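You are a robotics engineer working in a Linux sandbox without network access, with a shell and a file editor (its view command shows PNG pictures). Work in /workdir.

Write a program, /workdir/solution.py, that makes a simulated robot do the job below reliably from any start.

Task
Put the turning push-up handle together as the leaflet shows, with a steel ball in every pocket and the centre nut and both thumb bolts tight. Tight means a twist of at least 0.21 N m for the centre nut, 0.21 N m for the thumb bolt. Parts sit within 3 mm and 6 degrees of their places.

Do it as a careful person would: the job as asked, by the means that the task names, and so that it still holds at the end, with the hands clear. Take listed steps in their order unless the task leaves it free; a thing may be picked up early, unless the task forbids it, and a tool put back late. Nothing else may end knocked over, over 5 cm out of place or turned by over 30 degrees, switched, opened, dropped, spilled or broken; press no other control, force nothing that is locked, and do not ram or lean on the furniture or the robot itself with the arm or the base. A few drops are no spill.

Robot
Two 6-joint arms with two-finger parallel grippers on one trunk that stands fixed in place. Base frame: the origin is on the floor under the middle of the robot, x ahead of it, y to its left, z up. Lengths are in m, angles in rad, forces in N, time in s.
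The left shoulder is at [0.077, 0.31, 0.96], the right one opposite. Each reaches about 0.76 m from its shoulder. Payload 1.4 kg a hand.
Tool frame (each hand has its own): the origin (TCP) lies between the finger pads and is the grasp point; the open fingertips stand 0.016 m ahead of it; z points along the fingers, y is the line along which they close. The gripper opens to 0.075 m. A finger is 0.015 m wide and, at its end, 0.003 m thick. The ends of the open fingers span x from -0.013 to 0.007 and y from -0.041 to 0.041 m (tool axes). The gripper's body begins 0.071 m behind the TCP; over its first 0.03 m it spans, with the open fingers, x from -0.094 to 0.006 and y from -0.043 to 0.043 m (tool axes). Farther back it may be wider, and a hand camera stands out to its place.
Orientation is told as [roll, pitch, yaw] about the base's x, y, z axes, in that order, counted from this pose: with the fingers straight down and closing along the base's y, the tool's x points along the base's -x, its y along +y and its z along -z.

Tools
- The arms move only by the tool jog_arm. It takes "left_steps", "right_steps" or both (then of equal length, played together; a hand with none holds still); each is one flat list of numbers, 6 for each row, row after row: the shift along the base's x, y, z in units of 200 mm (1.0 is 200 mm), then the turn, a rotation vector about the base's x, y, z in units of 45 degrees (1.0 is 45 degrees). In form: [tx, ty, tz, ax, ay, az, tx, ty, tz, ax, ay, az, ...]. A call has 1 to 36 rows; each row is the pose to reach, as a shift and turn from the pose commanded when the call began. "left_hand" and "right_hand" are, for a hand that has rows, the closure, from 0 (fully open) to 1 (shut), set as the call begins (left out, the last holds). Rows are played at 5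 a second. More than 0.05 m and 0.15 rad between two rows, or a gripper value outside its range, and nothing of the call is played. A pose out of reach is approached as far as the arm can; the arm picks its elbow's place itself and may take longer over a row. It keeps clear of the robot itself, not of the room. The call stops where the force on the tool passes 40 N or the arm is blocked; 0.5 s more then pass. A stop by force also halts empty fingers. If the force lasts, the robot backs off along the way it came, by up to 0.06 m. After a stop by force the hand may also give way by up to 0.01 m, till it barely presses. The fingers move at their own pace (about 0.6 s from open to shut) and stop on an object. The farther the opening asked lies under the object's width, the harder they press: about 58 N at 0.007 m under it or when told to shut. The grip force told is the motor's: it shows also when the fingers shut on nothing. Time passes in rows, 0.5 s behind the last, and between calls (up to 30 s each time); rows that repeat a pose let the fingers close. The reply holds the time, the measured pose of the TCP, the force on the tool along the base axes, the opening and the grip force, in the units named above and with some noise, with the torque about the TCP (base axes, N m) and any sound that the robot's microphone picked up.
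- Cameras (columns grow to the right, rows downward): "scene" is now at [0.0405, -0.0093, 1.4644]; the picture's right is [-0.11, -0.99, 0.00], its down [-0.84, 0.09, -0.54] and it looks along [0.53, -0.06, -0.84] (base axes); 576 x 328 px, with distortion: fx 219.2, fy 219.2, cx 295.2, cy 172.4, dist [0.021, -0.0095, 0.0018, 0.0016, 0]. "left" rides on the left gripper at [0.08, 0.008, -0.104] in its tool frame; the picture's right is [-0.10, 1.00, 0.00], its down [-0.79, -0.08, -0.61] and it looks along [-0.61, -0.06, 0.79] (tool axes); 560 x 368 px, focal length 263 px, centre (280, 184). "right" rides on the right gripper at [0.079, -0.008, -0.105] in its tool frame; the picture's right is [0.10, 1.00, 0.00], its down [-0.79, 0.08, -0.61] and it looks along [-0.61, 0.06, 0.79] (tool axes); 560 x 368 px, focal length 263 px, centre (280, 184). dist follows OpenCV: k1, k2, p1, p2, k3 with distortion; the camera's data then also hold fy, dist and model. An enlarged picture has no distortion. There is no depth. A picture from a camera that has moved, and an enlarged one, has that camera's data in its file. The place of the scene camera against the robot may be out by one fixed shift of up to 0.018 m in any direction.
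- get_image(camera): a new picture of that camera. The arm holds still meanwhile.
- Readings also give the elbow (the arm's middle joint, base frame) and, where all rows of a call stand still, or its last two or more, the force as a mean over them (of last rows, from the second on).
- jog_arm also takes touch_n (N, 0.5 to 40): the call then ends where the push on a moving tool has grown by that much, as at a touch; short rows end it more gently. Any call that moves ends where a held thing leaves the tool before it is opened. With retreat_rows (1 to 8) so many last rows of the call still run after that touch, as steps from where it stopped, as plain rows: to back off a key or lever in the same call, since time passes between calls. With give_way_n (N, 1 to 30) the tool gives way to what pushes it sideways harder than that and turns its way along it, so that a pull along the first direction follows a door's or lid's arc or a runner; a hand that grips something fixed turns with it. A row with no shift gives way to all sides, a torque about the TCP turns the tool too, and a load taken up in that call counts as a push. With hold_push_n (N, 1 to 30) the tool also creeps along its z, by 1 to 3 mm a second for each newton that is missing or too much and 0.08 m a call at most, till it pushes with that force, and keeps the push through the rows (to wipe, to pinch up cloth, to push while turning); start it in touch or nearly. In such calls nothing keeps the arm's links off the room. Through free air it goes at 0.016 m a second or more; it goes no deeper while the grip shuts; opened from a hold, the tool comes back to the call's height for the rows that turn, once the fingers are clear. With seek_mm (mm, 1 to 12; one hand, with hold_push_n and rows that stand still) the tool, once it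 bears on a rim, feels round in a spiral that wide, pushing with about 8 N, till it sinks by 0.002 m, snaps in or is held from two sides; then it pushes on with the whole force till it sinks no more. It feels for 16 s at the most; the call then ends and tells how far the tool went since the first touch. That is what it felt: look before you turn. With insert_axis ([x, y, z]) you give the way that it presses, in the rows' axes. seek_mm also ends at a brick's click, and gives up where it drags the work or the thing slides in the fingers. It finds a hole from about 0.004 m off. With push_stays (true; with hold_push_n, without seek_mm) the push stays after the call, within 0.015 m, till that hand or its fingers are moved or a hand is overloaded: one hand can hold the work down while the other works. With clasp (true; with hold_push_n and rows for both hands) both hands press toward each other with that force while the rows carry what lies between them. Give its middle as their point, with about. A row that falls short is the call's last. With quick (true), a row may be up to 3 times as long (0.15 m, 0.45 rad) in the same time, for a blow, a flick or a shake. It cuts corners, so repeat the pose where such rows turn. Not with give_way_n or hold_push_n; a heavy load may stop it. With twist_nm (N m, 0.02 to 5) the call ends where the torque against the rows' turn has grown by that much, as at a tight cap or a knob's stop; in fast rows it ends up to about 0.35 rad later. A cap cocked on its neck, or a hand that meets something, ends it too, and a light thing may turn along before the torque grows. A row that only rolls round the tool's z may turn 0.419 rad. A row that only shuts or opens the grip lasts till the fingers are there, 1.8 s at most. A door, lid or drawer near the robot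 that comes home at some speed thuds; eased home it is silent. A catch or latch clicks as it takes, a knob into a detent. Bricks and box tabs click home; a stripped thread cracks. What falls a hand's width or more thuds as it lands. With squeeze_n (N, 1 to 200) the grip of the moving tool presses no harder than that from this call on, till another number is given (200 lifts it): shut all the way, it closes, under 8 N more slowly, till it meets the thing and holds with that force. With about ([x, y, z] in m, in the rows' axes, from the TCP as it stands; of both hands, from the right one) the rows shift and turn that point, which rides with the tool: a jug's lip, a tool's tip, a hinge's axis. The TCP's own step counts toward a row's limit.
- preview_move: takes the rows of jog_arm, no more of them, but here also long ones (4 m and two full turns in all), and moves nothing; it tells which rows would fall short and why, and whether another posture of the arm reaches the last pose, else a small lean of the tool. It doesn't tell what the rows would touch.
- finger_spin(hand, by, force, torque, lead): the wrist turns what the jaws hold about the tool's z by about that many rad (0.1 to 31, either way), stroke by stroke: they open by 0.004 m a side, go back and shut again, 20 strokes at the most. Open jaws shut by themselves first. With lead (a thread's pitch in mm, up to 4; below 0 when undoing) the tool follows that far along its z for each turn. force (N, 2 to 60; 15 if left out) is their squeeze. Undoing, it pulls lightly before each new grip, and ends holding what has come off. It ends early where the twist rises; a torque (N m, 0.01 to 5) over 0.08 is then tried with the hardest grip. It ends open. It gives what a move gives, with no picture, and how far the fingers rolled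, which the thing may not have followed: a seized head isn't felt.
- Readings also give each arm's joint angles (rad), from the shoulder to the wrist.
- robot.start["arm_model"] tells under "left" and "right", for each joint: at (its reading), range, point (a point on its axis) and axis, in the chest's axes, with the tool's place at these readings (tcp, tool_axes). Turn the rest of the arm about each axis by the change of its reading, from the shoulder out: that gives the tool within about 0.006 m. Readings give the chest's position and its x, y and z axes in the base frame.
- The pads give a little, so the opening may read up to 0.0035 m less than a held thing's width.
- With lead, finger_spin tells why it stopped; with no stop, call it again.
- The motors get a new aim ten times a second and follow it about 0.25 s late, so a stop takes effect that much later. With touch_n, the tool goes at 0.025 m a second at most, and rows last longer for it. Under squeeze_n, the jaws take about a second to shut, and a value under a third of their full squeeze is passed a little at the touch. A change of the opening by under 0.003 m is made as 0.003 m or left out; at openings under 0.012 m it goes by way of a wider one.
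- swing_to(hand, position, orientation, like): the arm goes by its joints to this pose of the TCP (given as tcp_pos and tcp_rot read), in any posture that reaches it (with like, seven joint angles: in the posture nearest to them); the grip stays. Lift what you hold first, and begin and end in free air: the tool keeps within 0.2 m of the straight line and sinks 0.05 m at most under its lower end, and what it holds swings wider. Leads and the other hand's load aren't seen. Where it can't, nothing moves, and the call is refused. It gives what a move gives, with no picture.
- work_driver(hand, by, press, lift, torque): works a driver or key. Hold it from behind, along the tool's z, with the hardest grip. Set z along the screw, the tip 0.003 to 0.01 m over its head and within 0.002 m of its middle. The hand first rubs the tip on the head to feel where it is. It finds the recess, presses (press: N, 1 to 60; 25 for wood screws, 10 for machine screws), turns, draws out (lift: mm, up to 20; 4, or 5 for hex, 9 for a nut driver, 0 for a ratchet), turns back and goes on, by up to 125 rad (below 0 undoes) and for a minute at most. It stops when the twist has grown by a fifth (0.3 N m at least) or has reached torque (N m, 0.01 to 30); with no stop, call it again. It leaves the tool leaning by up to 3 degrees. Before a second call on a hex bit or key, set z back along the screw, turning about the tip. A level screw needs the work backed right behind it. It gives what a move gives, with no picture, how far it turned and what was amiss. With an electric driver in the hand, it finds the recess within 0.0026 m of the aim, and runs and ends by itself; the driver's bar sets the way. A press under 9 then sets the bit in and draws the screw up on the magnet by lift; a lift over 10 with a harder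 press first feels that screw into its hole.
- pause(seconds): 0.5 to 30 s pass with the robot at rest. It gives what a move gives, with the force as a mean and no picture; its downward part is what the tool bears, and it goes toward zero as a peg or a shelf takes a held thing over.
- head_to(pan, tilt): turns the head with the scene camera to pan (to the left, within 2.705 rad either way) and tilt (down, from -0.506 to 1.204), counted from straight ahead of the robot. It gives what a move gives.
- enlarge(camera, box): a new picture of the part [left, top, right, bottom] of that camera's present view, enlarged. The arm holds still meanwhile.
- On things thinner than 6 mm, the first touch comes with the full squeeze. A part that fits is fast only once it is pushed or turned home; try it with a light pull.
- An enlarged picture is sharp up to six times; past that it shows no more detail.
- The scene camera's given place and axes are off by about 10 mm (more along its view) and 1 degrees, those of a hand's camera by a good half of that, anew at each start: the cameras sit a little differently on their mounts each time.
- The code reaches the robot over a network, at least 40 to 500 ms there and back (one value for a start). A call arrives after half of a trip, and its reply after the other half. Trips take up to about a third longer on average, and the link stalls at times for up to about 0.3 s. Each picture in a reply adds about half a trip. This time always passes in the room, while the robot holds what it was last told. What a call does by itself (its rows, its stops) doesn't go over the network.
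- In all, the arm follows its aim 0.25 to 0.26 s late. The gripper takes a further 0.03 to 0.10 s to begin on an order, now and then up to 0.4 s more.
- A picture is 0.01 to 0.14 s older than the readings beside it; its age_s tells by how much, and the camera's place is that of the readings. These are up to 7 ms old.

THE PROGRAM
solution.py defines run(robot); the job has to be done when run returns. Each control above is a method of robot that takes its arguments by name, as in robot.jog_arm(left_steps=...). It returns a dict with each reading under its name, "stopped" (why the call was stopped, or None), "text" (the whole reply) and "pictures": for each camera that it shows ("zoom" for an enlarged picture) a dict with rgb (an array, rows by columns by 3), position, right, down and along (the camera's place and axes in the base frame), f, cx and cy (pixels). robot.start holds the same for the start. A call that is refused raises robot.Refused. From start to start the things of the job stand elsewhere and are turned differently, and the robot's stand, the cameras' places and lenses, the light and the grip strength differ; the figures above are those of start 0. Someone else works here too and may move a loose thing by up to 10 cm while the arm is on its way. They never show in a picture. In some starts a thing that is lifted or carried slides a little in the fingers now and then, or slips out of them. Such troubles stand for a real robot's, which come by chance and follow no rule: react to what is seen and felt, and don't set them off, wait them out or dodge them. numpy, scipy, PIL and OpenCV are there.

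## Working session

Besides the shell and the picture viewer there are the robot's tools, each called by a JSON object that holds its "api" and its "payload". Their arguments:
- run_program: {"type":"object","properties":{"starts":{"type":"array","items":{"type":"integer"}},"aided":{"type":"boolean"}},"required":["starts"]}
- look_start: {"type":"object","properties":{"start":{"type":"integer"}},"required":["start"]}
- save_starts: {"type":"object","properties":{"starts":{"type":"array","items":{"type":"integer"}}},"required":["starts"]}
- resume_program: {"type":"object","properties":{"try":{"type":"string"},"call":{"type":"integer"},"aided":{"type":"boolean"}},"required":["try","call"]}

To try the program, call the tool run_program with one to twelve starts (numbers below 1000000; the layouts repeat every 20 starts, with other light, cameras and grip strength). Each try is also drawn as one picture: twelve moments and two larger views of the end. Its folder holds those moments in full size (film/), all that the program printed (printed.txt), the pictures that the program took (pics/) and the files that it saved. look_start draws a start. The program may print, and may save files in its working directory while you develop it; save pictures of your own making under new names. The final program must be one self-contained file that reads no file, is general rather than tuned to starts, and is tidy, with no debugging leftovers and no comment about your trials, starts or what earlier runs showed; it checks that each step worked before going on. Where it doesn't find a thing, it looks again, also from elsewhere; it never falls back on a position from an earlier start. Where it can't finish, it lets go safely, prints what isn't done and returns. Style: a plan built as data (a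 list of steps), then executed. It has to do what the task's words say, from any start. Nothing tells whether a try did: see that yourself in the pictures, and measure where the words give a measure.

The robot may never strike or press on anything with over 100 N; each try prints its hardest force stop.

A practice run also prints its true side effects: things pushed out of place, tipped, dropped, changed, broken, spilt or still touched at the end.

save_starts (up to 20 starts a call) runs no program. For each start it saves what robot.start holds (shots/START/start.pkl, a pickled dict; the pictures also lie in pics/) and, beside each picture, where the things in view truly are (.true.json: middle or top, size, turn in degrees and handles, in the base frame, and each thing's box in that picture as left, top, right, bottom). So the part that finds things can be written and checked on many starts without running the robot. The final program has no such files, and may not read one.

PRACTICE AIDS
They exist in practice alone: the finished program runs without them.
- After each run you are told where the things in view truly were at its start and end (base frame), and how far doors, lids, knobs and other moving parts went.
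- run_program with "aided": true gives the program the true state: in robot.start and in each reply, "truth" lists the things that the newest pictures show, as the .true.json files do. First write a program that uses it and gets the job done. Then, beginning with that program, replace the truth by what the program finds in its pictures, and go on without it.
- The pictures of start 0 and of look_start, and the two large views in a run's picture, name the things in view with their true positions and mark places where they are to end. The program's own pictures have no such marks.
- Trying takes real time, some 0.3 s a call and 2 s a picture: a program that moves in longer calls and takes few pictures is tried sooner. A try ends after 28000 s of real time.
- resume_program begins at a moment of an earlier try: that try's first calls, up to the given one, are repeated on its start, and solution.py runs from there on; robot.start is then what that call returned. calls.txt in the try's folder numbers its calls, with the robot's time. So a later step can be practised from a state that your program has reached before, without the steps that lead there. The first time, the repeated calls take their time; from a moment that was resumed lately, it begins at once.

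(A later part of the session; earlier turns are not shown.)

```bash
cd /workdir; ls; ls src dev; wc -l src/* dev/*.py; cat solution.py
```

```text
dev
pics
runs
shots
solution.py
src
start0
dev:
__pycache__
aimat.py
base.pkl
base0.py
cal.pkl
fing.pkl
kin0.py
lib.py
mont.py
obs.pkl
off.py
poses.pkl
rig.py
show.py
survey.pkl
t0.py
t1.py
t10.py
t11.py
t12.py
t13.py
t14.py
t15.py
t16.py
t17.py
t18.py
t19.py
t2.py
t20.py
t21.py
t22.py
t3.py
t4.py
t5.py
t6.py
t7.py
t8.py
t9.py
vis0.py

src:
a_geometry.py
b_shapes.py
c_parts.py
d_fit.py
e_arm.py
f_room.py
g_calibrate.py
h_grasp.py
i_feel.py
   167 src/a_geometry.py
   137 src/b_shapes.py
   171 src/c_parts.py
   158 src/d_fit.py
   161 src/e_arm.py
   124 src/f_room.py
   122 src/g_calibrate.py
   104 src/h_grasp.py
    51 src/i_feel.py
     0 dev/aimat.py
    80 dev/base0.py
    19 dev/kin0.py
    52 dev/lib.py
     7 dev/mont.py
    22 dev/off.py
   120 dev/rig.py
     9 dev/show.py
     5 dev/t0.py
     8 dev/t1.py
     8 dev/t10.py
    41 dev/t11.py
    22 dev/t12.py
    31 dev/t13.py
    12 dev/t14.py
    17 dev/t15.py
    22 dev/t16.py
    19 dev/t17.py
    10 dev/t18.py
    18 dev/t19.py
     9 dev/t2.py
     7 dev/t20.py
    13 dev/t21.py
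     8 dev/t22.py
    14 dev/t3.py
     9 dev/t4.py
    30 dev/t5.py
    19 dev/t6.py
    16 dev/t7.py
    32 dev/t8.py
    30 dev/t9.py
   160 dev/vis0.py
  2064 total
exec(open('/workdir/dev/rig.py').read())
def run(robot):
    robot=Logged(robot); room=survey_room(10)
    arms,st=restore(robot,'026_start10'); rethings(room,st); base=first(room,BASE); disc=first(room,DISC); bar=first(room,BAR)
    ups=[t for t in room.things if t.kind is UPRIGHT]
    arm=arms['right']; arm.load,arm.grip,tg=bar,st['grip'],st['tg']
    pair=Shape().join(UPRIGHT.shape,(SOCKET_X,0,0)).join(UPRIGHT.shape,(-SOCKET_X,0,0)); P=[shifted(disc.pose,SOCKET_FLOOR*EZ)]
    def held():
        v=arm.view(apply(arm.held,(-.03,0,0)) if (arm.grip[0,0]<0) else apply(arm.held,(.03,0,0)),.06); T=arm.held
        f=best_fit([v],BAR.shape,T,belief(.002,[.15,.07,.02],T[:3,:3]),tries=30)
        g=inv(v.tool)@f.pose; arm.grip=g; bar.pose=arm.held
    X,Y=tg[:3,0],tg[:3,1]; X=X*np.sign(X[0]); Y=np.cross(EZ,X)
    def measure():
        vs=[]; hover=shifted(tg,.03*EZ)@inv(arm.grip)
        for dx,dy,dz in ((0.01,.037,0.01),(0,-.028,0)):
            arm.line(shifted(hover,dx*X+dy*Y+dz*EZ)); v=arm.view(disc.middle+.06*EZ,.07); v.screens.append((BAR.shape,v.tool@arm.grip)); vs.append(v)
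        f=best_fit(vs,pair,P[0],belief([.003,.003,.002],[.003,.003,.02]),room.screens(ups+[bar]),enough=.75); print('  pair',round(f.quality,2),f.count,f.pose[:3,3],heading(f.pose[:3,0])/DEG)
        arm.line(hover); held()
        return pose(rz(wrap(heading(f.pose[:3,0])-heading(tg[:3,0]),np.pi))@tg[:3,:3],f.pose[:3,3]+(SPIGOT_TOP+BAR_HALF)*EZ)
    arm.open_to(0,5,squeeze_n=6); print('gap',arm.gap)
    for trial,yaw in enumerate((0,.6,-.6,0,.6,-.6,0,0)):
        top=measure(); top=turned(top,yaw*DEG*EZ,top[:3,3]); level=top@inv(arm.grip); mouth=top[:3,3]
        F=Feeler(arm,level,mouth)
        def log(l,d): print(trial,l,mm(np.array([X,Y,EZ])@F.landing()),'yaw',round(offset(level,arm.tool)[5]/DEG,2))
        def tru(): arm.view(bar.middle,.06); print('   truth',truth_of(robot,bar),[t['tilt'] for t in robot.truth if t['name']=='upright'])
        for n,d in enumerate(F.pecks(20)):
            log('a',d)
            if d>.0008:
                held(); print('  slope',arm.held[2,0]/DEG)
                if abs(arm.held[2,0])>1.8*DEG or d>.0035: break
        m=-1
        if abs(arm.held[2,0])>1.8*DEG:
            low,high=sorted((apply(arm.held,(s*SOCKET_X,0,0)) for s in (1,-1)),key=lambda p:p[2]); F.go_on_from_here(high)
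            for m,d in enumerate(F.pecks(30,low)):
                log('b',d)
                if d>.0018: break
        print('RESULT',yaw,n+1,m+1); tru()
        arm.play([arm.joints(shifted(level,h*EZ))+F.lag for h in np.linspace(-.003,.025,14)]); held()
```

```bash
cd /workdir; cat src/a_geometry.py src/b_shapes.py src/c_parts.py src/d_fit.py
```

```text
"""Assembles the turning push-up handle: balls, bush, disc, nut, uprights, bar, bolts.

Parts are found with the head camera and measured by fitting edge models to the hand
cameras' pictures. The arms are calibrated on the handle's base at the start. The job
itself is the list PLAN at the end of this file.
"""
import itertools
from dataclasses import dataclass, field

import cv2
import numpy as np
from scipy import ndimage
from scipy.optimize import least_squares
from scipy.spatial import ConvexHull
from scipy.spatial.transform import Rotation

# ---------------------------------------------------------------- geometry

EX, EY, EZ = np.eye(3)
DEG = np.pi / 180
TABLE_Z = 0.74


class Trouble(Exception):
    """A step did not work."""


def unit(v):
    return v / (np.linalg.norm(v, axis=-1, keepdims=True) + 1e-12)


def norm(v):
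    return float(np.linalg.norm(v))


def rot(v):
    """Rotation matrix of a rotation vector."""
    return cv2.Rodrigues(np.asarray(v, float))[0]


def rotvec(R):
    return Rotation.from_matrix(R).as_rotvec()


def rx(a):
    return rot((a, 0, 0))


def ry(a):
    return rot((0, a, 0))


def rz(a):
    return rot((0, 0, a))


def pose(R=None, p=(0, 0, 0)):
    T = np.eye(4)
    if R is not None:
        T[:3, :3] = R
    T[:3, 3] = p
    return T


def inv(T):
    return pose(T[:3, :3].T, -T[:3, :3].T @ T[:3, 3])


def apply(T, P):
    return np.asarray(P, float) @ T[:3, :3].T + T[:3, 3]


def shifted(T, d):
    return pose(T[:3, :3], T[:3, 3] + d)


def turned(T, w, pivot):
    """T turned by the rotation vector w about a point."""
    R = rot(w)
    return pose(R @ T[:3, :3], pivot + R @ (T[:3, 3] - pivot))


def swing(a, b):
    """Shortest rotation vector that takes direction a to direction b."""
    axis = np.cross(a, b)
    return unit(axis) * np.arctan2(norm(axis), a @ b)


def offset(A, B):
    """Shift and turn that take pose A to pose B."""
    return np.r_[B[:3, 3] - A[:3, 3], rotvec(B[:3, :3] @ A[:3, :3].T)]


def moved(T, x):
    return pose(rot(x[3:]) @ T[:3, :3], T[:3, 3] + x[:3])


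def heading(v):
    return float(np.arctan2(v[1], v[0]))


def wrap(a, period=2 * np.pi):
    return (a + period / 2) % period - period / 2


def tilt(T):
    return float(np.arccos(np.clip(T[2, 2], -1, 1)))


def standing(xy, yaw=0.0, z=TABLE_Z):
    return pose(rz(yaw), (xy[0], xy[1], z))


# ---------------------------------------------------------------- arm kinematics

SIDE = {"left": 1, "right": -1}
DOWN = np.diag([-1.0, 1.0, -1.0])
UPPER_ARM, FOREARM, WRIST = 0.264, (0.245, 0.06), 0.074
HAND = np.array([-0.044, 0, -0.1663])
JOINT_LOW = np.array([-2.5, -1.536, -1.536, -3.107, -1.536, -2.059])
JOINT_HIGH = np.array([2.5, 2.059, 1.483, -0.035, 1.536, 2.059])


def shoulder(hand):
    return np.array([0.06, 0.3 * SIDE[hand], 0.96])


def links(hand, q):
    """Elbow, wrist pitch joint, wrist centre and tool pose at the joint angles q."""
    R = rz(q[0])
    p = shoulder(hand) + 0.02 * R[:, 0]
    points = []
    for angle, link in zip(q[1:4], ((0, 0, UPPER_ARM), (FOREARM[0], 0, FOREARM[1]), (0, 0, -WRIST))):
        R = R @ ry(angle)
        p = p + R @ link
        points.append(p)
    R = R @ rx(q[4]) @ rz(q[5])
    return np.array(points), pose(R @ DOWN, p + R @ HAND)


def forward(hand, q):
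    return links(hand, q)[1]


def inverse(hand, T, stretch=False):
    """Joint angles for one tool pose or a stack of them; out of reach NaN, or the arm stretched toward it."""
    R = T[..., :3, :3] @ DOWN
    w = T[..., :3, 3] - R @ HAND - shoulder(hand)
    pan = np.arctan2(w[..., 1], w[..., 0])
    c, s = np.cos(pan)[..., None], np.sin(pan)[..., None]
    ahead, across = c * R[..., 0, :] + s * R[..., 1, :], c * R[..., 1, :] - s * R[..., 0, :]
    pitch = np.arctan2(ahead[..., 2], R[..., 2, 2])
    x = np.hypot(w[..., 0], w[..., 1]) - 0.02 + WRIST * np.sin(pitch)
    z = w[..., 2] + WRIST * np.cos(pitch)
    fore = np.hypot(*FOREARM)
    cos_bend = (x * x + z * z - UPPER_ARM ** 2 - fore ** 2) / (2 * UPPER_ARM * fore)
    bend = np.where((abs(cos_bend) <= 1) | stretch, np.arccos(np.clip(cos_bend, -1, 1)), np.nan)
    lift = np.arctan2(x, z) - np.arctan2(fore * np.sin(bend), UPPER_ARM + fore * np.cos(bend))
    elbow = bend - np.arctan2(*FOREARM)
    return np.stack([pan, lift, elbow, pitch - lift - elbow, np.arcsin(np.clip(-across[..., 2], -1, 1)),
                     np.arctan2(across[..., 0], across[..., 1])], -1)


def slack(q):
    """How far the joints are from their ends and the elbow from being straight (rad)."""
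    room = np.minimum(q - JOINT_LOW, JOINT_HIGH - q).min(-1)
    return np.nan_to_num(np.minimum(room, 0.5 * (q[..., 2] + np.arctan2(*FOREARM))), nan=-1.0)
# ---------------------------------------------------------------- edge models

GRAIN = 0.0004


class Shape:
    """A part's edges, for fitting to pictures, and its solids, for what they hide."""

    def __init__(self):
        self.edges = np.zeros((0, 13))  # point, tangent, two face normals, outline-only flag
        self.flanks = []                # surfaces of revolution: frame, heights, radii
        self.tubes = []                 # x, y, inner and outer radius, bottom, top
        self.hulls = []                 # convex solids as half-spaces
        self.sphere = None

    def edge(self, P, tangent, n1, n2, outline_only=False):
        columns = [np.broadcast_to(c, P.shape) for c in (P, tangent, n1, n2)]
        self.edges = np.vstack([self.edges, np.c_[np.hstack(columns), np.full(len(P), outline_only)]])
        return self

    def line(self, a, b, n1=(0, 0, 0), n2=(0, 0, 0), outline_only=False):
        a, b = np.array(a, float), np.array(b, float)
        count = max(3, int(norm(b - a) / GRAIN))
        P = a + np.outer((np.arange(count) + 0.5) / count, b - a)
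        return self.edge(P, unit(b - a), n1, n2, outline_only)

    def circle(self, x, y, z, r, face=1, wall=1, outline_only=False):
        """Rim between a flat face (up 1, down -1) and a wall (outer 1, inner -1)."""
        a = np.linspace(0, 2 * np.pi, int(2 * np.pi * r / GRAIN), endpoint=False)
        out = np.c_[np.cos(a), np.sin(a), 0 * a]
        return self.edge((x, y, z) + r * out, np.cross(EZ, out), face * EZ, wall * out, outline_only)

    def flank(self, z, r, frame=np.eye(4)):
        heights = np.arange(z[0] + GRAIN, z[-1], GRAIN)
        self.flanks.append((frame, heights, np.interp(heights, z, r)))
        return self

    def tube(self, inner, outer, z0, z1, x=0.0, y=0.0, rims=True):
        self.tubes.append((x, y, inner, outer, z0, z1))
        if z1 - z0 > 0.0048:
            self.flank((z0 + 0.0005, z1 - 0.0005), (outer, outer), pose(p=(x, y, 0)))
        if rims:
            self.circle(x, y, z1, outer).circle(x, y, z0, outer, -1)
            if inner:
                self.circle(x, y, z1, inner, 1, -1).circle(x, y, z0, inner, -1, -1)
        return self

    def hull(self, points):
        self.hulls.append(np.unique(ConvexHull(points).equations.round(7), axis=0))
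        return self

    def box(self, low, high):
        span = np.array([low, high], float)
        for i, j, k in ((0, 1, 2), (1, 2, 0), (2, 0, 1)):
            for s, t in itertools.product((0, 1), repeat=2):
                a = np.zeros(3)
                a[i], a[j], a[k] = span[0, i], span[s, j], span[t, k]
                self.line(a, a + np.eye(3)[i] * (span[1, i] - span[0, i]),
                          np.eye(3)[j] * (2 * s - 1), np.eye(3)[k] * (2 * t - 1))
        return self.hull(list(itertools.product(*span.T)))

    def star(self, radius, lobe, z0, z1):
        """Six-lobed knob with a lobe along x."""
        def outline(count):
            a = np.linspace(0, 2 * np.pi, count, endpoint=False)
            P = (radius + lobe * np.cos(6 * a))[:, None] * np.c_[np.cos(a), np.sin(a), 0 * a]
            return P, unit(np.roll(P, -1, 0) - np.roll(P, 1, 0))
        P, along = outline(216)
        self.edge(P + z1 * EZ, along, EZ, np.cross(along, EZ))
        self.edge(P + z0 * EZ, along, -EZ, np.cross(along, EZ))
        P, _ = outline(72)
        faces = np.cross(unit(np.roll(P, -1, 0) - P), EZ)
        for i in np.flatnonzero((np.arange(72) + 2) % 12 < 5):
            self.line(P[i] + (z0 + 0.001) * EZ, P[i] + (z1 - 0.001) * EZ, faces[i - 1], faces[i], True)
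        self.tubes.append((0, 0, 0, radius - lobe, z0, z1))
        return self

    def join(self, other, place):
        """Adds another upright shape, shifted to a place."""
        T = pose(p=place)
        self.edges = np.vstack([self.edges, other.edges + np.r_[place, np.zeros(10)]])
        self.flanks += [(T @ frame, z, r) for frame, z, r in other.flanks]
        self.tubes += [tuple(np.add(tube, (*place[:2], 0, 0, place[2], place[2]))) for tube in other.tubes]
        return self

    def outline(self, eye, spacing):
        """Points and tangents of the edges turned to an eye, about `spacing` apart."""
        stride = max(1, int(round(spacing / GRAIN)))
        E = self.edges[::stride]
        sight = eye - E[:, :3]
        front1, front2 = (sight * E[:, 6:9]).sum(1) >= 0, (sight * E[:, 9:12]).sum(1) >= 0
        E = E[np.where(E[:, 12] > 0, front1 != front2, front1 | front2)]
        points, tangents = [E[:, :3]], [E[:, 3:6]]
        for frame, z, r in self.flanks:
            e = apply(inv(frame), eye)
            slope, z, r = np.gradient(r, z)[::stride], z[::stride], r[::stride]
            cosine = (r + slope * (e[2] - z)) / max(np.hypot(e[0], e[1]), 1e-6)
            slope, z, r, cosine = (v[abs(cosine) < 0.98] for v in (slope, z, r, cosine))
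            for side in (1, -1):
                a = heading(e) + side * np.arccos(cosine)
                points.append(apply(frame, np.c_[r * np.cos(a), r * np.sin(a), z]))
                tangents.append(np.c_[slope * np.cos(a), slope * np.sin(a), 1 + 0 * a] @ frame[:3, :3].T)
        if self.sphere:
            sight, share = unit(eye), self.sphere / norm(eye)
            a = np.linspace(0, 2 * np.pi, max(24, 126 // stride), endpoint=False)
            out = np.c_[np.cos(a), np.sin(a), 0 * a] @ rot(swing(EZ, sight)).T
            points.append(self.sphere * (share * sight + np.sqrt(max(1 - share ** 2, 0)) * out))
            tangents.append(np.cross(sight, out))
        return np.vstack(points), np.vstack(tangents)

    def hides(self, eye, P, skin=0.0002):
        """Which of the points lie behind this part, seen from the eye."""
        reach = np.linalg.norm(P - eye, axis=1)
        D = (P - eye) / reach[:, None] + 1e-9
        hidden = np.zeros(len(P), bool)
        flat = D[:, 0] ** 2 + D[:, 1] ** 2
        for x, y, inner, outer, z0, z1 in self.tubes:
            ox, oy = eye[0] - x, eye[1] - y
            t0, t1 = (z0 + skin - eye[2]) / D[:, 2], (z1 - skin - eye[2]) / D[:, 2]
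            mid = -(ox * D[:, 0] + oy * D[:, 1]) / flat
            half = np.sqrt(np.maximum(mid * mid - (ox * ox + oy * oy - (outer - skin) ** 2) / flat, 0))
            near = np.maximum(np.maximum(np.minimum(t0, t1), mid - half), 0)
            far = np.minimum(np.minimum(np.maximum(t0, t1), mid + half), reach)
            through = far > near
            if inner:
                widest = np.maximum(*(np.hypot(ox + t * D[:, 0], oy + t * D[:, 1]) for t in (near, far)))
                through &= widest > inner + skin
            hidden |= through
        for planes in self.hulls:
            rate = D @ planes[:, :3].T + 1e-12
            t = -(planes[:, :3] @ eye + planes[:, 3] + skin) / rate
            near, far = np.where(rate < 0, t, 0).max(1), np.where(rate > 0, t, 9).min(1)
            hidden |= np.maximum(near, 0) < np.minimum(far, reach)
        if self.sphere:
            t = np.clip(-D @ eye, 0, reach)
            hidden |= np.linalg.norm(eye + t[:, None] * D, axis=1) < self.sphere - skin
        return hidden
# ---------------------------------------------------------------- the parts

POCKETS = [0.052 * rz(k * np.pi / 3)[:, 0] for k in range(6)]
PLATE_TOP, STUD_STEP, STUD_TOP = 0.012, 0.038, 0.054
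BALL_RADIUS = 0.008
SOCKET_X, SOCKET_FLOOR, SOCKET_TOP = 0.055, 0.017, 0.0255
SHOULDER, SPIGOT_TOP = 0.055, 0.061
BAR_HALF = 0.0077
BOLT_SHANK, BOLT_LENGTH = 0.0753, 0.091
ALONG_X = pose(ry(np.pi / 2))


@dataclass(eq=False)
class Kind:
    name: str
    shape: Shape
    solids: list        # frame, half sizes and whether it is a cylinder along z
    height: float       # of its middle over its origin
    radius: float       # of a sphere round it
    fold: int           # its symmetry about z, 0 for a round part
    clear: float = 0.5  # the share of its edges that a true fit finds


def cylinder(r, z0, z1, x=0.0, y=0.0, frame=np.eye(4)):
    return frame @ pose(p=(x, y, (z0 + z1) / 2)), np.array([r, r, (z1 - z0) / 2]), True


def brick(low, high):
    return pose(p=np.add(low, high) / 2), np.subtract(high, low) / 2, False


def base_kind():
    shape = Shape().tube(0, 0.0797, 0.0023, 0.011)
    for x, y, _ in POCKETS:
        shape.tube(0.0085, 0.0123, PLATE_TOP, 0.0166, x, y)
    shape.tube(0, 0.0059, PLATE_TOP, STUD_STEP, rims=False).circle(0, 0, STUD_STEP, 0.0059)
    shape.tube(0, 0.004, STUD_STEP, STUD_TOP, rims=False).circle(0, 0, STUD_TOP, 0.003)
    solids = [cylinder(0.08, 0, PLATE_TOP), cylinder(0.006, 0, STUD_TOP)]
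    return Kind("base", shape, solids + [cylinder(0.0123, 0, 0.0166, x, y) for x, y, _ in POCKETS], 0.012, 0.082, 6)


def ball_kind():
    shape = Shape()
    shape.sphere = 0.0079
    return Kind("ball", shape, [cylinder(BALL_RADIUS, -BALL_RADIUS, BALL_RADIUS)], 0, 0.008, 0, 0.35)


def disc_kind():
    shape, solids = Shape().tube(0.01055, 0.074, 0, 0.008), [cylinder(0.074, 0, 0.008)]
    for x in (SOCKET_X, -SOCKET_X):
        shape.tube(0, 0.0159, 0.008, SOCKET_FLOOR, x, rims=False)
        shape.tube(0.0116, 0.0159, SOCKET_FLOOR, SOCKET_TOP, x, rims=False)
        shape.circle(x, 0, SOCKET_TOP, 0.0159).circle(x, 0, SOCKET_TOP, 0.0116, 1, -1).circle(x, 0, 0.008, 0.0159, -1)
        shape.circle(x, 0, SOCKET_FLOOR, 0.0032, 1, -1).circle(x, 0, SOCKET_FLOOR, 0.0116, -1, -1)
        solids.append(cylinder(0.016, 0, SOCKET_TOP, x))
    return Kind("disc", shape, solids, 0.01, 0.076, 2, 0.4)


def bar_kind():
    x = np.linspace(-0.0402, 0.0402, 21)
    r = 0.0148 + 0.0013 * np.cos(x / 0.0402 * np.pi / 2)
    shape, solids = Shape().flank(x[1:-1], r[1:-1], ALONG_X), [cylinder(0.0163, -0.04, 0.04, frame=ALONG_X)]
    shape.hull([rx(a) @ (u, v, 0) for u, v in zip(x[::5], r[::5]) for a in np.arange(16) * np.pi / 8])
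    for side in (1, -1):
        ends = sorted((side * 0.0402, side * 0.0698))
        low, high = (ends[0], -0.0129, -BAR_HALF), (ends[1], 0.0129, BAR_HALF)
        shape.box(low, high)
        for face in (1, -1):
            shape.circle(side * SOCKET_X, 0, face * BAR_HALF, 0.0068, face, 0.0)
        solids.append(brick(low, high))
    return Kind("bar", shape, solids, 0, 0.072, 2)


def bolt_kind():
    shape = Shape().star(0.01375, 0.0008, 0.0794, BOLT_LENGTH).tube(0, 0.0103, BOLT_SHANK, 0.0794)
    shape.tube(0, 0.0028, 0.002, BOLT_SHANK, rims=False).circle(0, 0, 0.0004, 0.0015, -1)
    solids = [cylinder(0.003, 0, BOLT_SHANK), cylinder(0.0145, 0.079, BOLT_LENGTH), cylinder(0.0103, 0.075, 0.08)]
    return Kind("bolt", shape, solids, BOLT_LENGTH / 2, 0.049, 6, 0.45)


def fixture_kind(name, boxes, rings=()):
    shape = Shape()
    for low, high in boxes:
        shape.box(low, high)
    for x, y in rings:
        shape.tube(0.0083, 0.011, 0.008, 0.011, x, y)
    solids = [brick(*box) for box in boxes] + [cylinder(0.011, 0, 0.011, x, y) for x, y in rings]
    return Kind(name, shape, solids, boxes[-1][1][2] / 2, norm(boxes[0][1]), 2, 0.4)


BASE, BALL, DISC, BAR, BOLT = base_kind(), ball_kind(), disc_kind(), bar_kind(), bolt_kind()
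BUSH = Kind("bush", Shape().tube(0.0065, 0.0099, 0, 0.026), [cylinder(0.01, 0, 0.026)], 0.013, 0.017, 0, 0.6)
NUT = Kind("nut", Shape().star(0.01468, 0.0009, 0.0058, 0.0166).circle(0, 0, 0.0166, 0.004, 1, -1),
           [cylinder(0.0155, 0, 0.0166)], 0.0083, 0.018, 6)
UPRIGHT = Kind("upright", Shape().tube(0, 0.0108, 0, SHOULDER).tube(0.00365, 0.0061, SHOULDER, SPIGOT_TOP),
               [cylinder(0.011, 0, SHOULDER), cylinder(0.006, 0, SPIGOT_TOP)], 0.0305, 0.033, 0, 0.4)
TRAY_RINGS = list(itertools.product((-0.036, 0, 0.036), (-0.02, 0.02)))
TRAY = fixture_kind("tray", [((-0.057, -0.041, 0), (0.057, 0.041, 0.008))], TRAY_RINGS)
REST = fixture_kind("rest", [((-0.075, -0.02, 0), (0.075, 0.02, 0.003)),
                             ((-0.072, -0.016, 0.003), (-0.044, 0.016, 0.014)),
                             ((0.044, -0.016, 0.003), (0.072, 0.016, 0.014))])
BLOCK = fixture_kind("block", [((-0.06, -0.018, 0), (0.06, 0.018, 0.045))])


@dataclass(eq=False)
class Thing:
    kind: Kind
    pose: np.ndarray
    seat: str = None    # its place in the handle, once it is there

    @property
    def middle(self):
        return apply(self.pose, self.kind.height * EZ)

    def solids(self):
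        return [(self.pose @ frame, half, is_round) for frame, half, is_round in self.kind.solids]


def distance_to(solids, P):
    """Signed distance of points from the nearest of the solids."""
    flat = P.reshape(-1, 3).astype(np.float32)
    best = np.full(len(flat), 1.0, np.float32)
    low, high = flat.min(0), flat.max(0)
    for T, half, is_round in solids:
        if norm(np.clip(T[:3, 3], low, high) - T[:3, 3]) > norm(half) + 0.12:
            continue
        Q = abs((flat - T[:3, 3].astype(np.float32)) @ T[:3, :3].astype(np.float32))
        a, b, c = (Q[:, k] - np.float32(half[k]) for k in range(3))
        if is_round:
            a, b = np.hypot(Q[:, 0], Q[:, 1]) - np.float32(half[0]), np.float32(-1)
        outside = np.sqrt(np.maximum(a, 0) ** 2 + np.maximum(b, 0) ** 2 + np.maximum(c, 0) ** 2)
        np.minimum(best, outside + np.minimum(np.maximum(np.maximum(a, b), c), 0), out=best)
    return best.reshape(P.shape[:-1])


# ---------------------------------------------------------------- the gripper

FULL_GAP = 0.075
FINGER_FRONT = 0.0066
FINGER = np.array([(0.016, -0.005, 0.003), (0.008, -0.012, 0.0042), (0.0, -0.0195, 0.0057),    # z, back edge's x
                   (-0.01, -0.028, 0.0075), (-0.021, -0.038, 0.012), (-0.0325, -0.049, 0.017),  # and thickness
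                   (-0.045, -0.07, 0.022), (-0.058, -0.094, 0.026)])


def finger_points(gap, side):
    return np.array([(x, side * (gap / 2 + y), z) for z, back, thick in FINGER
                     for x in np.linspace(back, FINGER_FRONT, 3 if z > -0.03 else 5) for y in (0, thick)])


def finger_shape(gap):
    """The fingers' solids, and those of their edges that the hand's camera sees sharply."""
    lines = [((0.0067, 0.00303, 0.0145), (0.0067, 0.00707, -0.008)),
             ((0.00693, 0.00866, -0.014), (0.00693, 0.01668, -0.033)),
             ((-0.0053, -0.00008, 0.0155), (-0.02961, 0.00065, -0.0115)),
             ((0.0056, -0.00008, 0.016), (-0.0038, -0.00008, 0.016)),
             ((0.0066, 0, 0.016), (0.0066, 0.0018, 0.016))]
    edges, solids = Shape(), Shape()
    for side in (1, -1):
        for line in lines:
            edges.line(*(np.array(line) + (0, gap / 2, 0)) * (1, side, 1))
        points = finger_points(gap, side)
        solids.hull(points[points[:, 2] > -0.015]).hull(points[points[:, 2] < -0.005])
    return edges, solids


def hand_spheres(gap):
    """Centres (tool frame) and radii that cover the fingers, the gripper's body and its camera."""
    fingers = np.vstack([finger_points(gap, side) for side in (1, -1)])
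    body = [(x, y, z, 0.02) for x in (-0.076, -0.044, -0.012) for y in (-0.03, 0, 0.03) for z in (-0.088, -0.12)]
    camera = [(0.082, 0, -0.113, 0.026), (0.055, 0, -0.125, 0.02), (0.025, 0, -0.13, 0.02)]
    return np.vstack([np.c_[fingers, np.zeros(len(fingers))], body, camera, [(-0.044, 0, -0.155, 0.05)]])
# ---------------------------------------------------------------- pictures and model fitting

class View:
    """One picture with its camera's pose and the things known to stand in its way."""

    def __init__(self, picture, camera=None, screens=()):
        self.rgb = np.ascontiguousarray(picture["rgb"][..., :3])
        self.f, self.centre = picture["f"], np.array([picture["cx"], picture["cy"]]) - 0.5
        self.size = np.array(self.rgb.shape[1::-1])
        U, _, V = np.linalg.svd(np.c_[picture["right"], picture["down"], picture["along"]])
        self.told = pose(U @ V, picture["position"])
        self.camera = self.told if camera is None else camera
        self.screens = list(screens)
        self.tones = cv2.GaussianBlur(np.log(self.rgb.astype(np.float32) + 20), (0, 0), 0.8)
        self._slopes = None

    def pixels(self, P):
        Q = apply(inv(self.camera), P)
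        return self.f * Q[..., :2] / np.maximum(Q[..., 2:], 1e-3) + self.centre

    def rays(self, uv):
        xy = (np.asarray(uv, float) - self.centre) / self.f
        return unit(np.concatenate([xy, np.ones_like(xy[..., :1])], -1)) @ self.camera[:3, :3].T

    def on_level(self, uv, z):
        rays, eye = self.rays(uv), self.camera[:3, 3]
        return eye + rays * (z - eye[2]) / np.minimum(rays[..., 2:], -1e-3)

    def scale(self, point):
        """Pixels to the metre at a point."""
        return self.f / norm(point - self.camera[:3, 3])

    def shows(self, P, screens=(), border=4):
        uv = self.pixels(P)
        shown = ((uv > border) & (uv < self.size - 1 - border)).all(1)
        for shape, T in self.screens + list(screens):
            if shown.any():
                local = inv(T)
                shown[shown] = ~shape.hides(apply(local, self.camera[:3, 3]), apply(local, P[shown]), -0.0006)
        return shown

    def trace(self, shape, T, screens=(), spacing=5):
        """Points, pixels and pixel normals of the edges that a part at T should show."""
        eye = apply(inv(T), self.camera[:3, 3])
        P, along = shape.outline(eye, spacing / self.scale(T[:3, 3]))
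        free = ~shape.hides(eye, P)
        P, along = apply(T, P[free]), along[free] @ T[:3, :3].T
        shown = self.shows(P, screens)
        P, uv = P[shown], self.pixels(P[shown])
        along = unit(self.pixels(P + 1e-4 * along[shown]) - uv)
        return P, uv, np.c_[along[:, 1], -along[:, 0]]

    def colours(self, uv, image=None):
        uv = np.asarray(uv, np.float32)
        return cv2.remap(self.tones if image is None else image, uv[..., 0], uv[..., 1],
                         cv2.INTER_LINEAR, borderMode=cv2.BORDER_REPLICATE)

    def find_edges(self, uv, normal, spread):
        """Distance along each normal to the likeliest edge, and how clear that edge is."""
        reach = int(min(3 * spread + 2, 40))
        steps, along = np.arange(-reach - 1, reach + 2), np.c_[-normal[:, 1], normal[:, 0]]
        line = sum(self.colours((uv + t * along)[:, None] + steps[:, None] * normal[:, None])
                   for t in (-1.5, 0, 1.5))
        slope = np.linalg.norm(line[:, 2:] - line[:, :-2], axis=2) / 6
        inner = slope[:, 1:-1]
        peaks = np.where((inner >= slope[:, 2:]) & (inner > slope[:, :-2]), inner, 0)
        best = (peaks / (peaks + 0.06) * np.exp(-0.5 * (steps[2:-2] / (1.5 * spread)) ** 2)).argmax(1)
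        rows = np.arange(len(uv))
        a, b, c = (slope[rows, best + k] for k in range(3))
        distance = steps[2:-2][best] + np.clip(0.5 * (a - c) / np.minimum(a - 2 * b + c, -1e-6), -0.5, 0.5)
        return distance, np.where(peaks[rows, best] > 0, b * b / (b * b + 0.025 ** 2), 0)

    def slopes(self):
        """Edge strength in eight directions."""
        if self._slopes is None:
            gx, gy = (cv2.Sobel(self.tones, cv2.CV_32F, k, 1 - k, scale=1 / 8) for k in (1, 0))
            xx, xy, yy = (gx * gx).sum(2), (gx * gy).sum(2), (gy * gy).sum(2)
            strength = [np.sqrt(np.maximum(c * c * xx + 2 * c * s * xy + s * s * yy, 0))
                        for c, s in ((float(np.cos(a)), float(np.sin(a))) for a in np.arange(8) * np.pi / 8)]
            clear = [np.maximum(strength[k] - strength[k - 4], 0) for k in range(8)]
            self._slopes = [cv2.GaussianBlur(g / (g + 0.04), (0, 0), 1.5) for g in clear]
        return self._slopes

    def best_shift(self, uv, normal, reach):
        """The shift in the picture that lays these edges best on the picture's, and its score."""
        bins = np.round(np.arctan2(normal[:, 1], normal[:, 0]) / (np.pi / 8)).astype(int) % 8
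        padded = [cv2.copyMakeBorder(g, reach, reach, reach, reach, cv2.BORDER_CONSTANT) for g in self.slopes()]
        score = np.zeros((2 * reach + 1,) * 2, np.float32)
        for (x, y), k in zip(np.round(uv).astype(int), bins):
            score += padded[k][y:y + 2 * reach + 1, x:x + 2 * reach + 1]
        y, x = np.unravel_index(score.argmax(), score.shape)
        return np.array([x - reach, y - reach]), float(score.max()) / max(len(uv), 1)


@dataclass
class Fit:
    pose: np.ndarray
    quality: float                  # share of the expected edges that were found in place
    count: int                      # edge points that were expected
    weight: np.ndarray = None       # information about the shift and turn


def belief(shift, turn, axes=np.eye(3)):
    """Information matrix from the spreads of a shift and a turn along given axes."""
    A = np.kron(np.eye(2), axes)
    spreads = np.r_[np.broadcast_to(shift, 3), np.broadcast_to(turn, 3)]
    return A @ np.diag(spreads ** -2.0) @ A.T


def fit(views, shape, T, prior, anchor=None, screens=(), spreads=(6, 4, 3, 2, 1.5, 1, 1)):
    """Moves a part's pose till its edges lie on the pictures', held to `anchor` by `prior`."""
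    anchor = T if anchor is None else anchor
    shapes = shape if isinstance(shape, list) else [shape] * len(views)
    for spread in spreads:
        rates, distances, weights = [], [], []
        for view, model in zip(views, shapes):
            P, uv, normal = view.trace(model, T, screens)
            if len(P):
                distance, weight = view.find_edges(uv, normal, spread)
                rate = np.stack([((view.pixels(P + 1e-5 * e) - uv) * normal).sum(1) for e in np.eye(3)], 1) / 1e-5
                rates.append(np.c_[rate, np.cross(P - T[:3, 3], rate)])
                distances.append(distance)
                weights.append(weight)
        if sum(map(len, rates)) < 8:
            return Fit(T, 0.0, 0, np.zeros((6, 6)))
        J, distance, weight = np.vstack(rates), np.concatenate(distances), np.concatenate(weights)
        x, pull = np.zeros(6), prior @ offset(T, anchor)
        for _ in range(4):
            trust = weight / (1 + ((distance - J @ x) / spread) ** 2) ** 2 / (4 * spread ** 2)
            H = J.T @ (J * trust[:, None])
            x = np.linalg.solve(H + prior, J.T @ (trust * distance) + pull)
        T = moved(T, x)
    found = weight * (abs(distance - J @ x) < 1.5)
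    return Fit(T, float(found.mean()), len(found), H)


def slide(view, shape, T, reach, screens=(), level=True):
    """Shifts a part by up to `reach`, on its level or across the view, to where its edges show."""
    P, uv, normal = view.trace(shape, T, screens)
    if len(P) < 8:
        return T, 0.0
    middle = P.mean(0)
    shift, score = view.best_shift(uv, normal, int(np.clip(reach * view.scale(middle), 2, 150)))
    uv, eye = view.pixels(middle) + shift, view.camera[:3, 3]
    place = view.on_level(uv, middle[2]) if level else eye + view.rays(uv) * norm(middle - eye)
    return shifted(T, place - middle), score


def best_fit(views, shape, T, prior, screens=(), tries=16, enough=0.86):
    """Fits from T and from poses drawn round it, since an edge model can settle on the wrong edges."""
    chance, spread = np.random.default_rng(0), np.linalg.cholesky(np.linalg.inv(prior))
    best = fit(views, shape, T, prior, screens=screens)
    for attempt in range(tries):
        if best.quality > enough:
            break
        start = moved(best.pose if attempt % 2 else T, spread @ chance.normal(0, 0.8, 6))
        best = max(best, fit(views, shape, start, prior, T, screens), key=lambda found: found.quality)
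    return best
```

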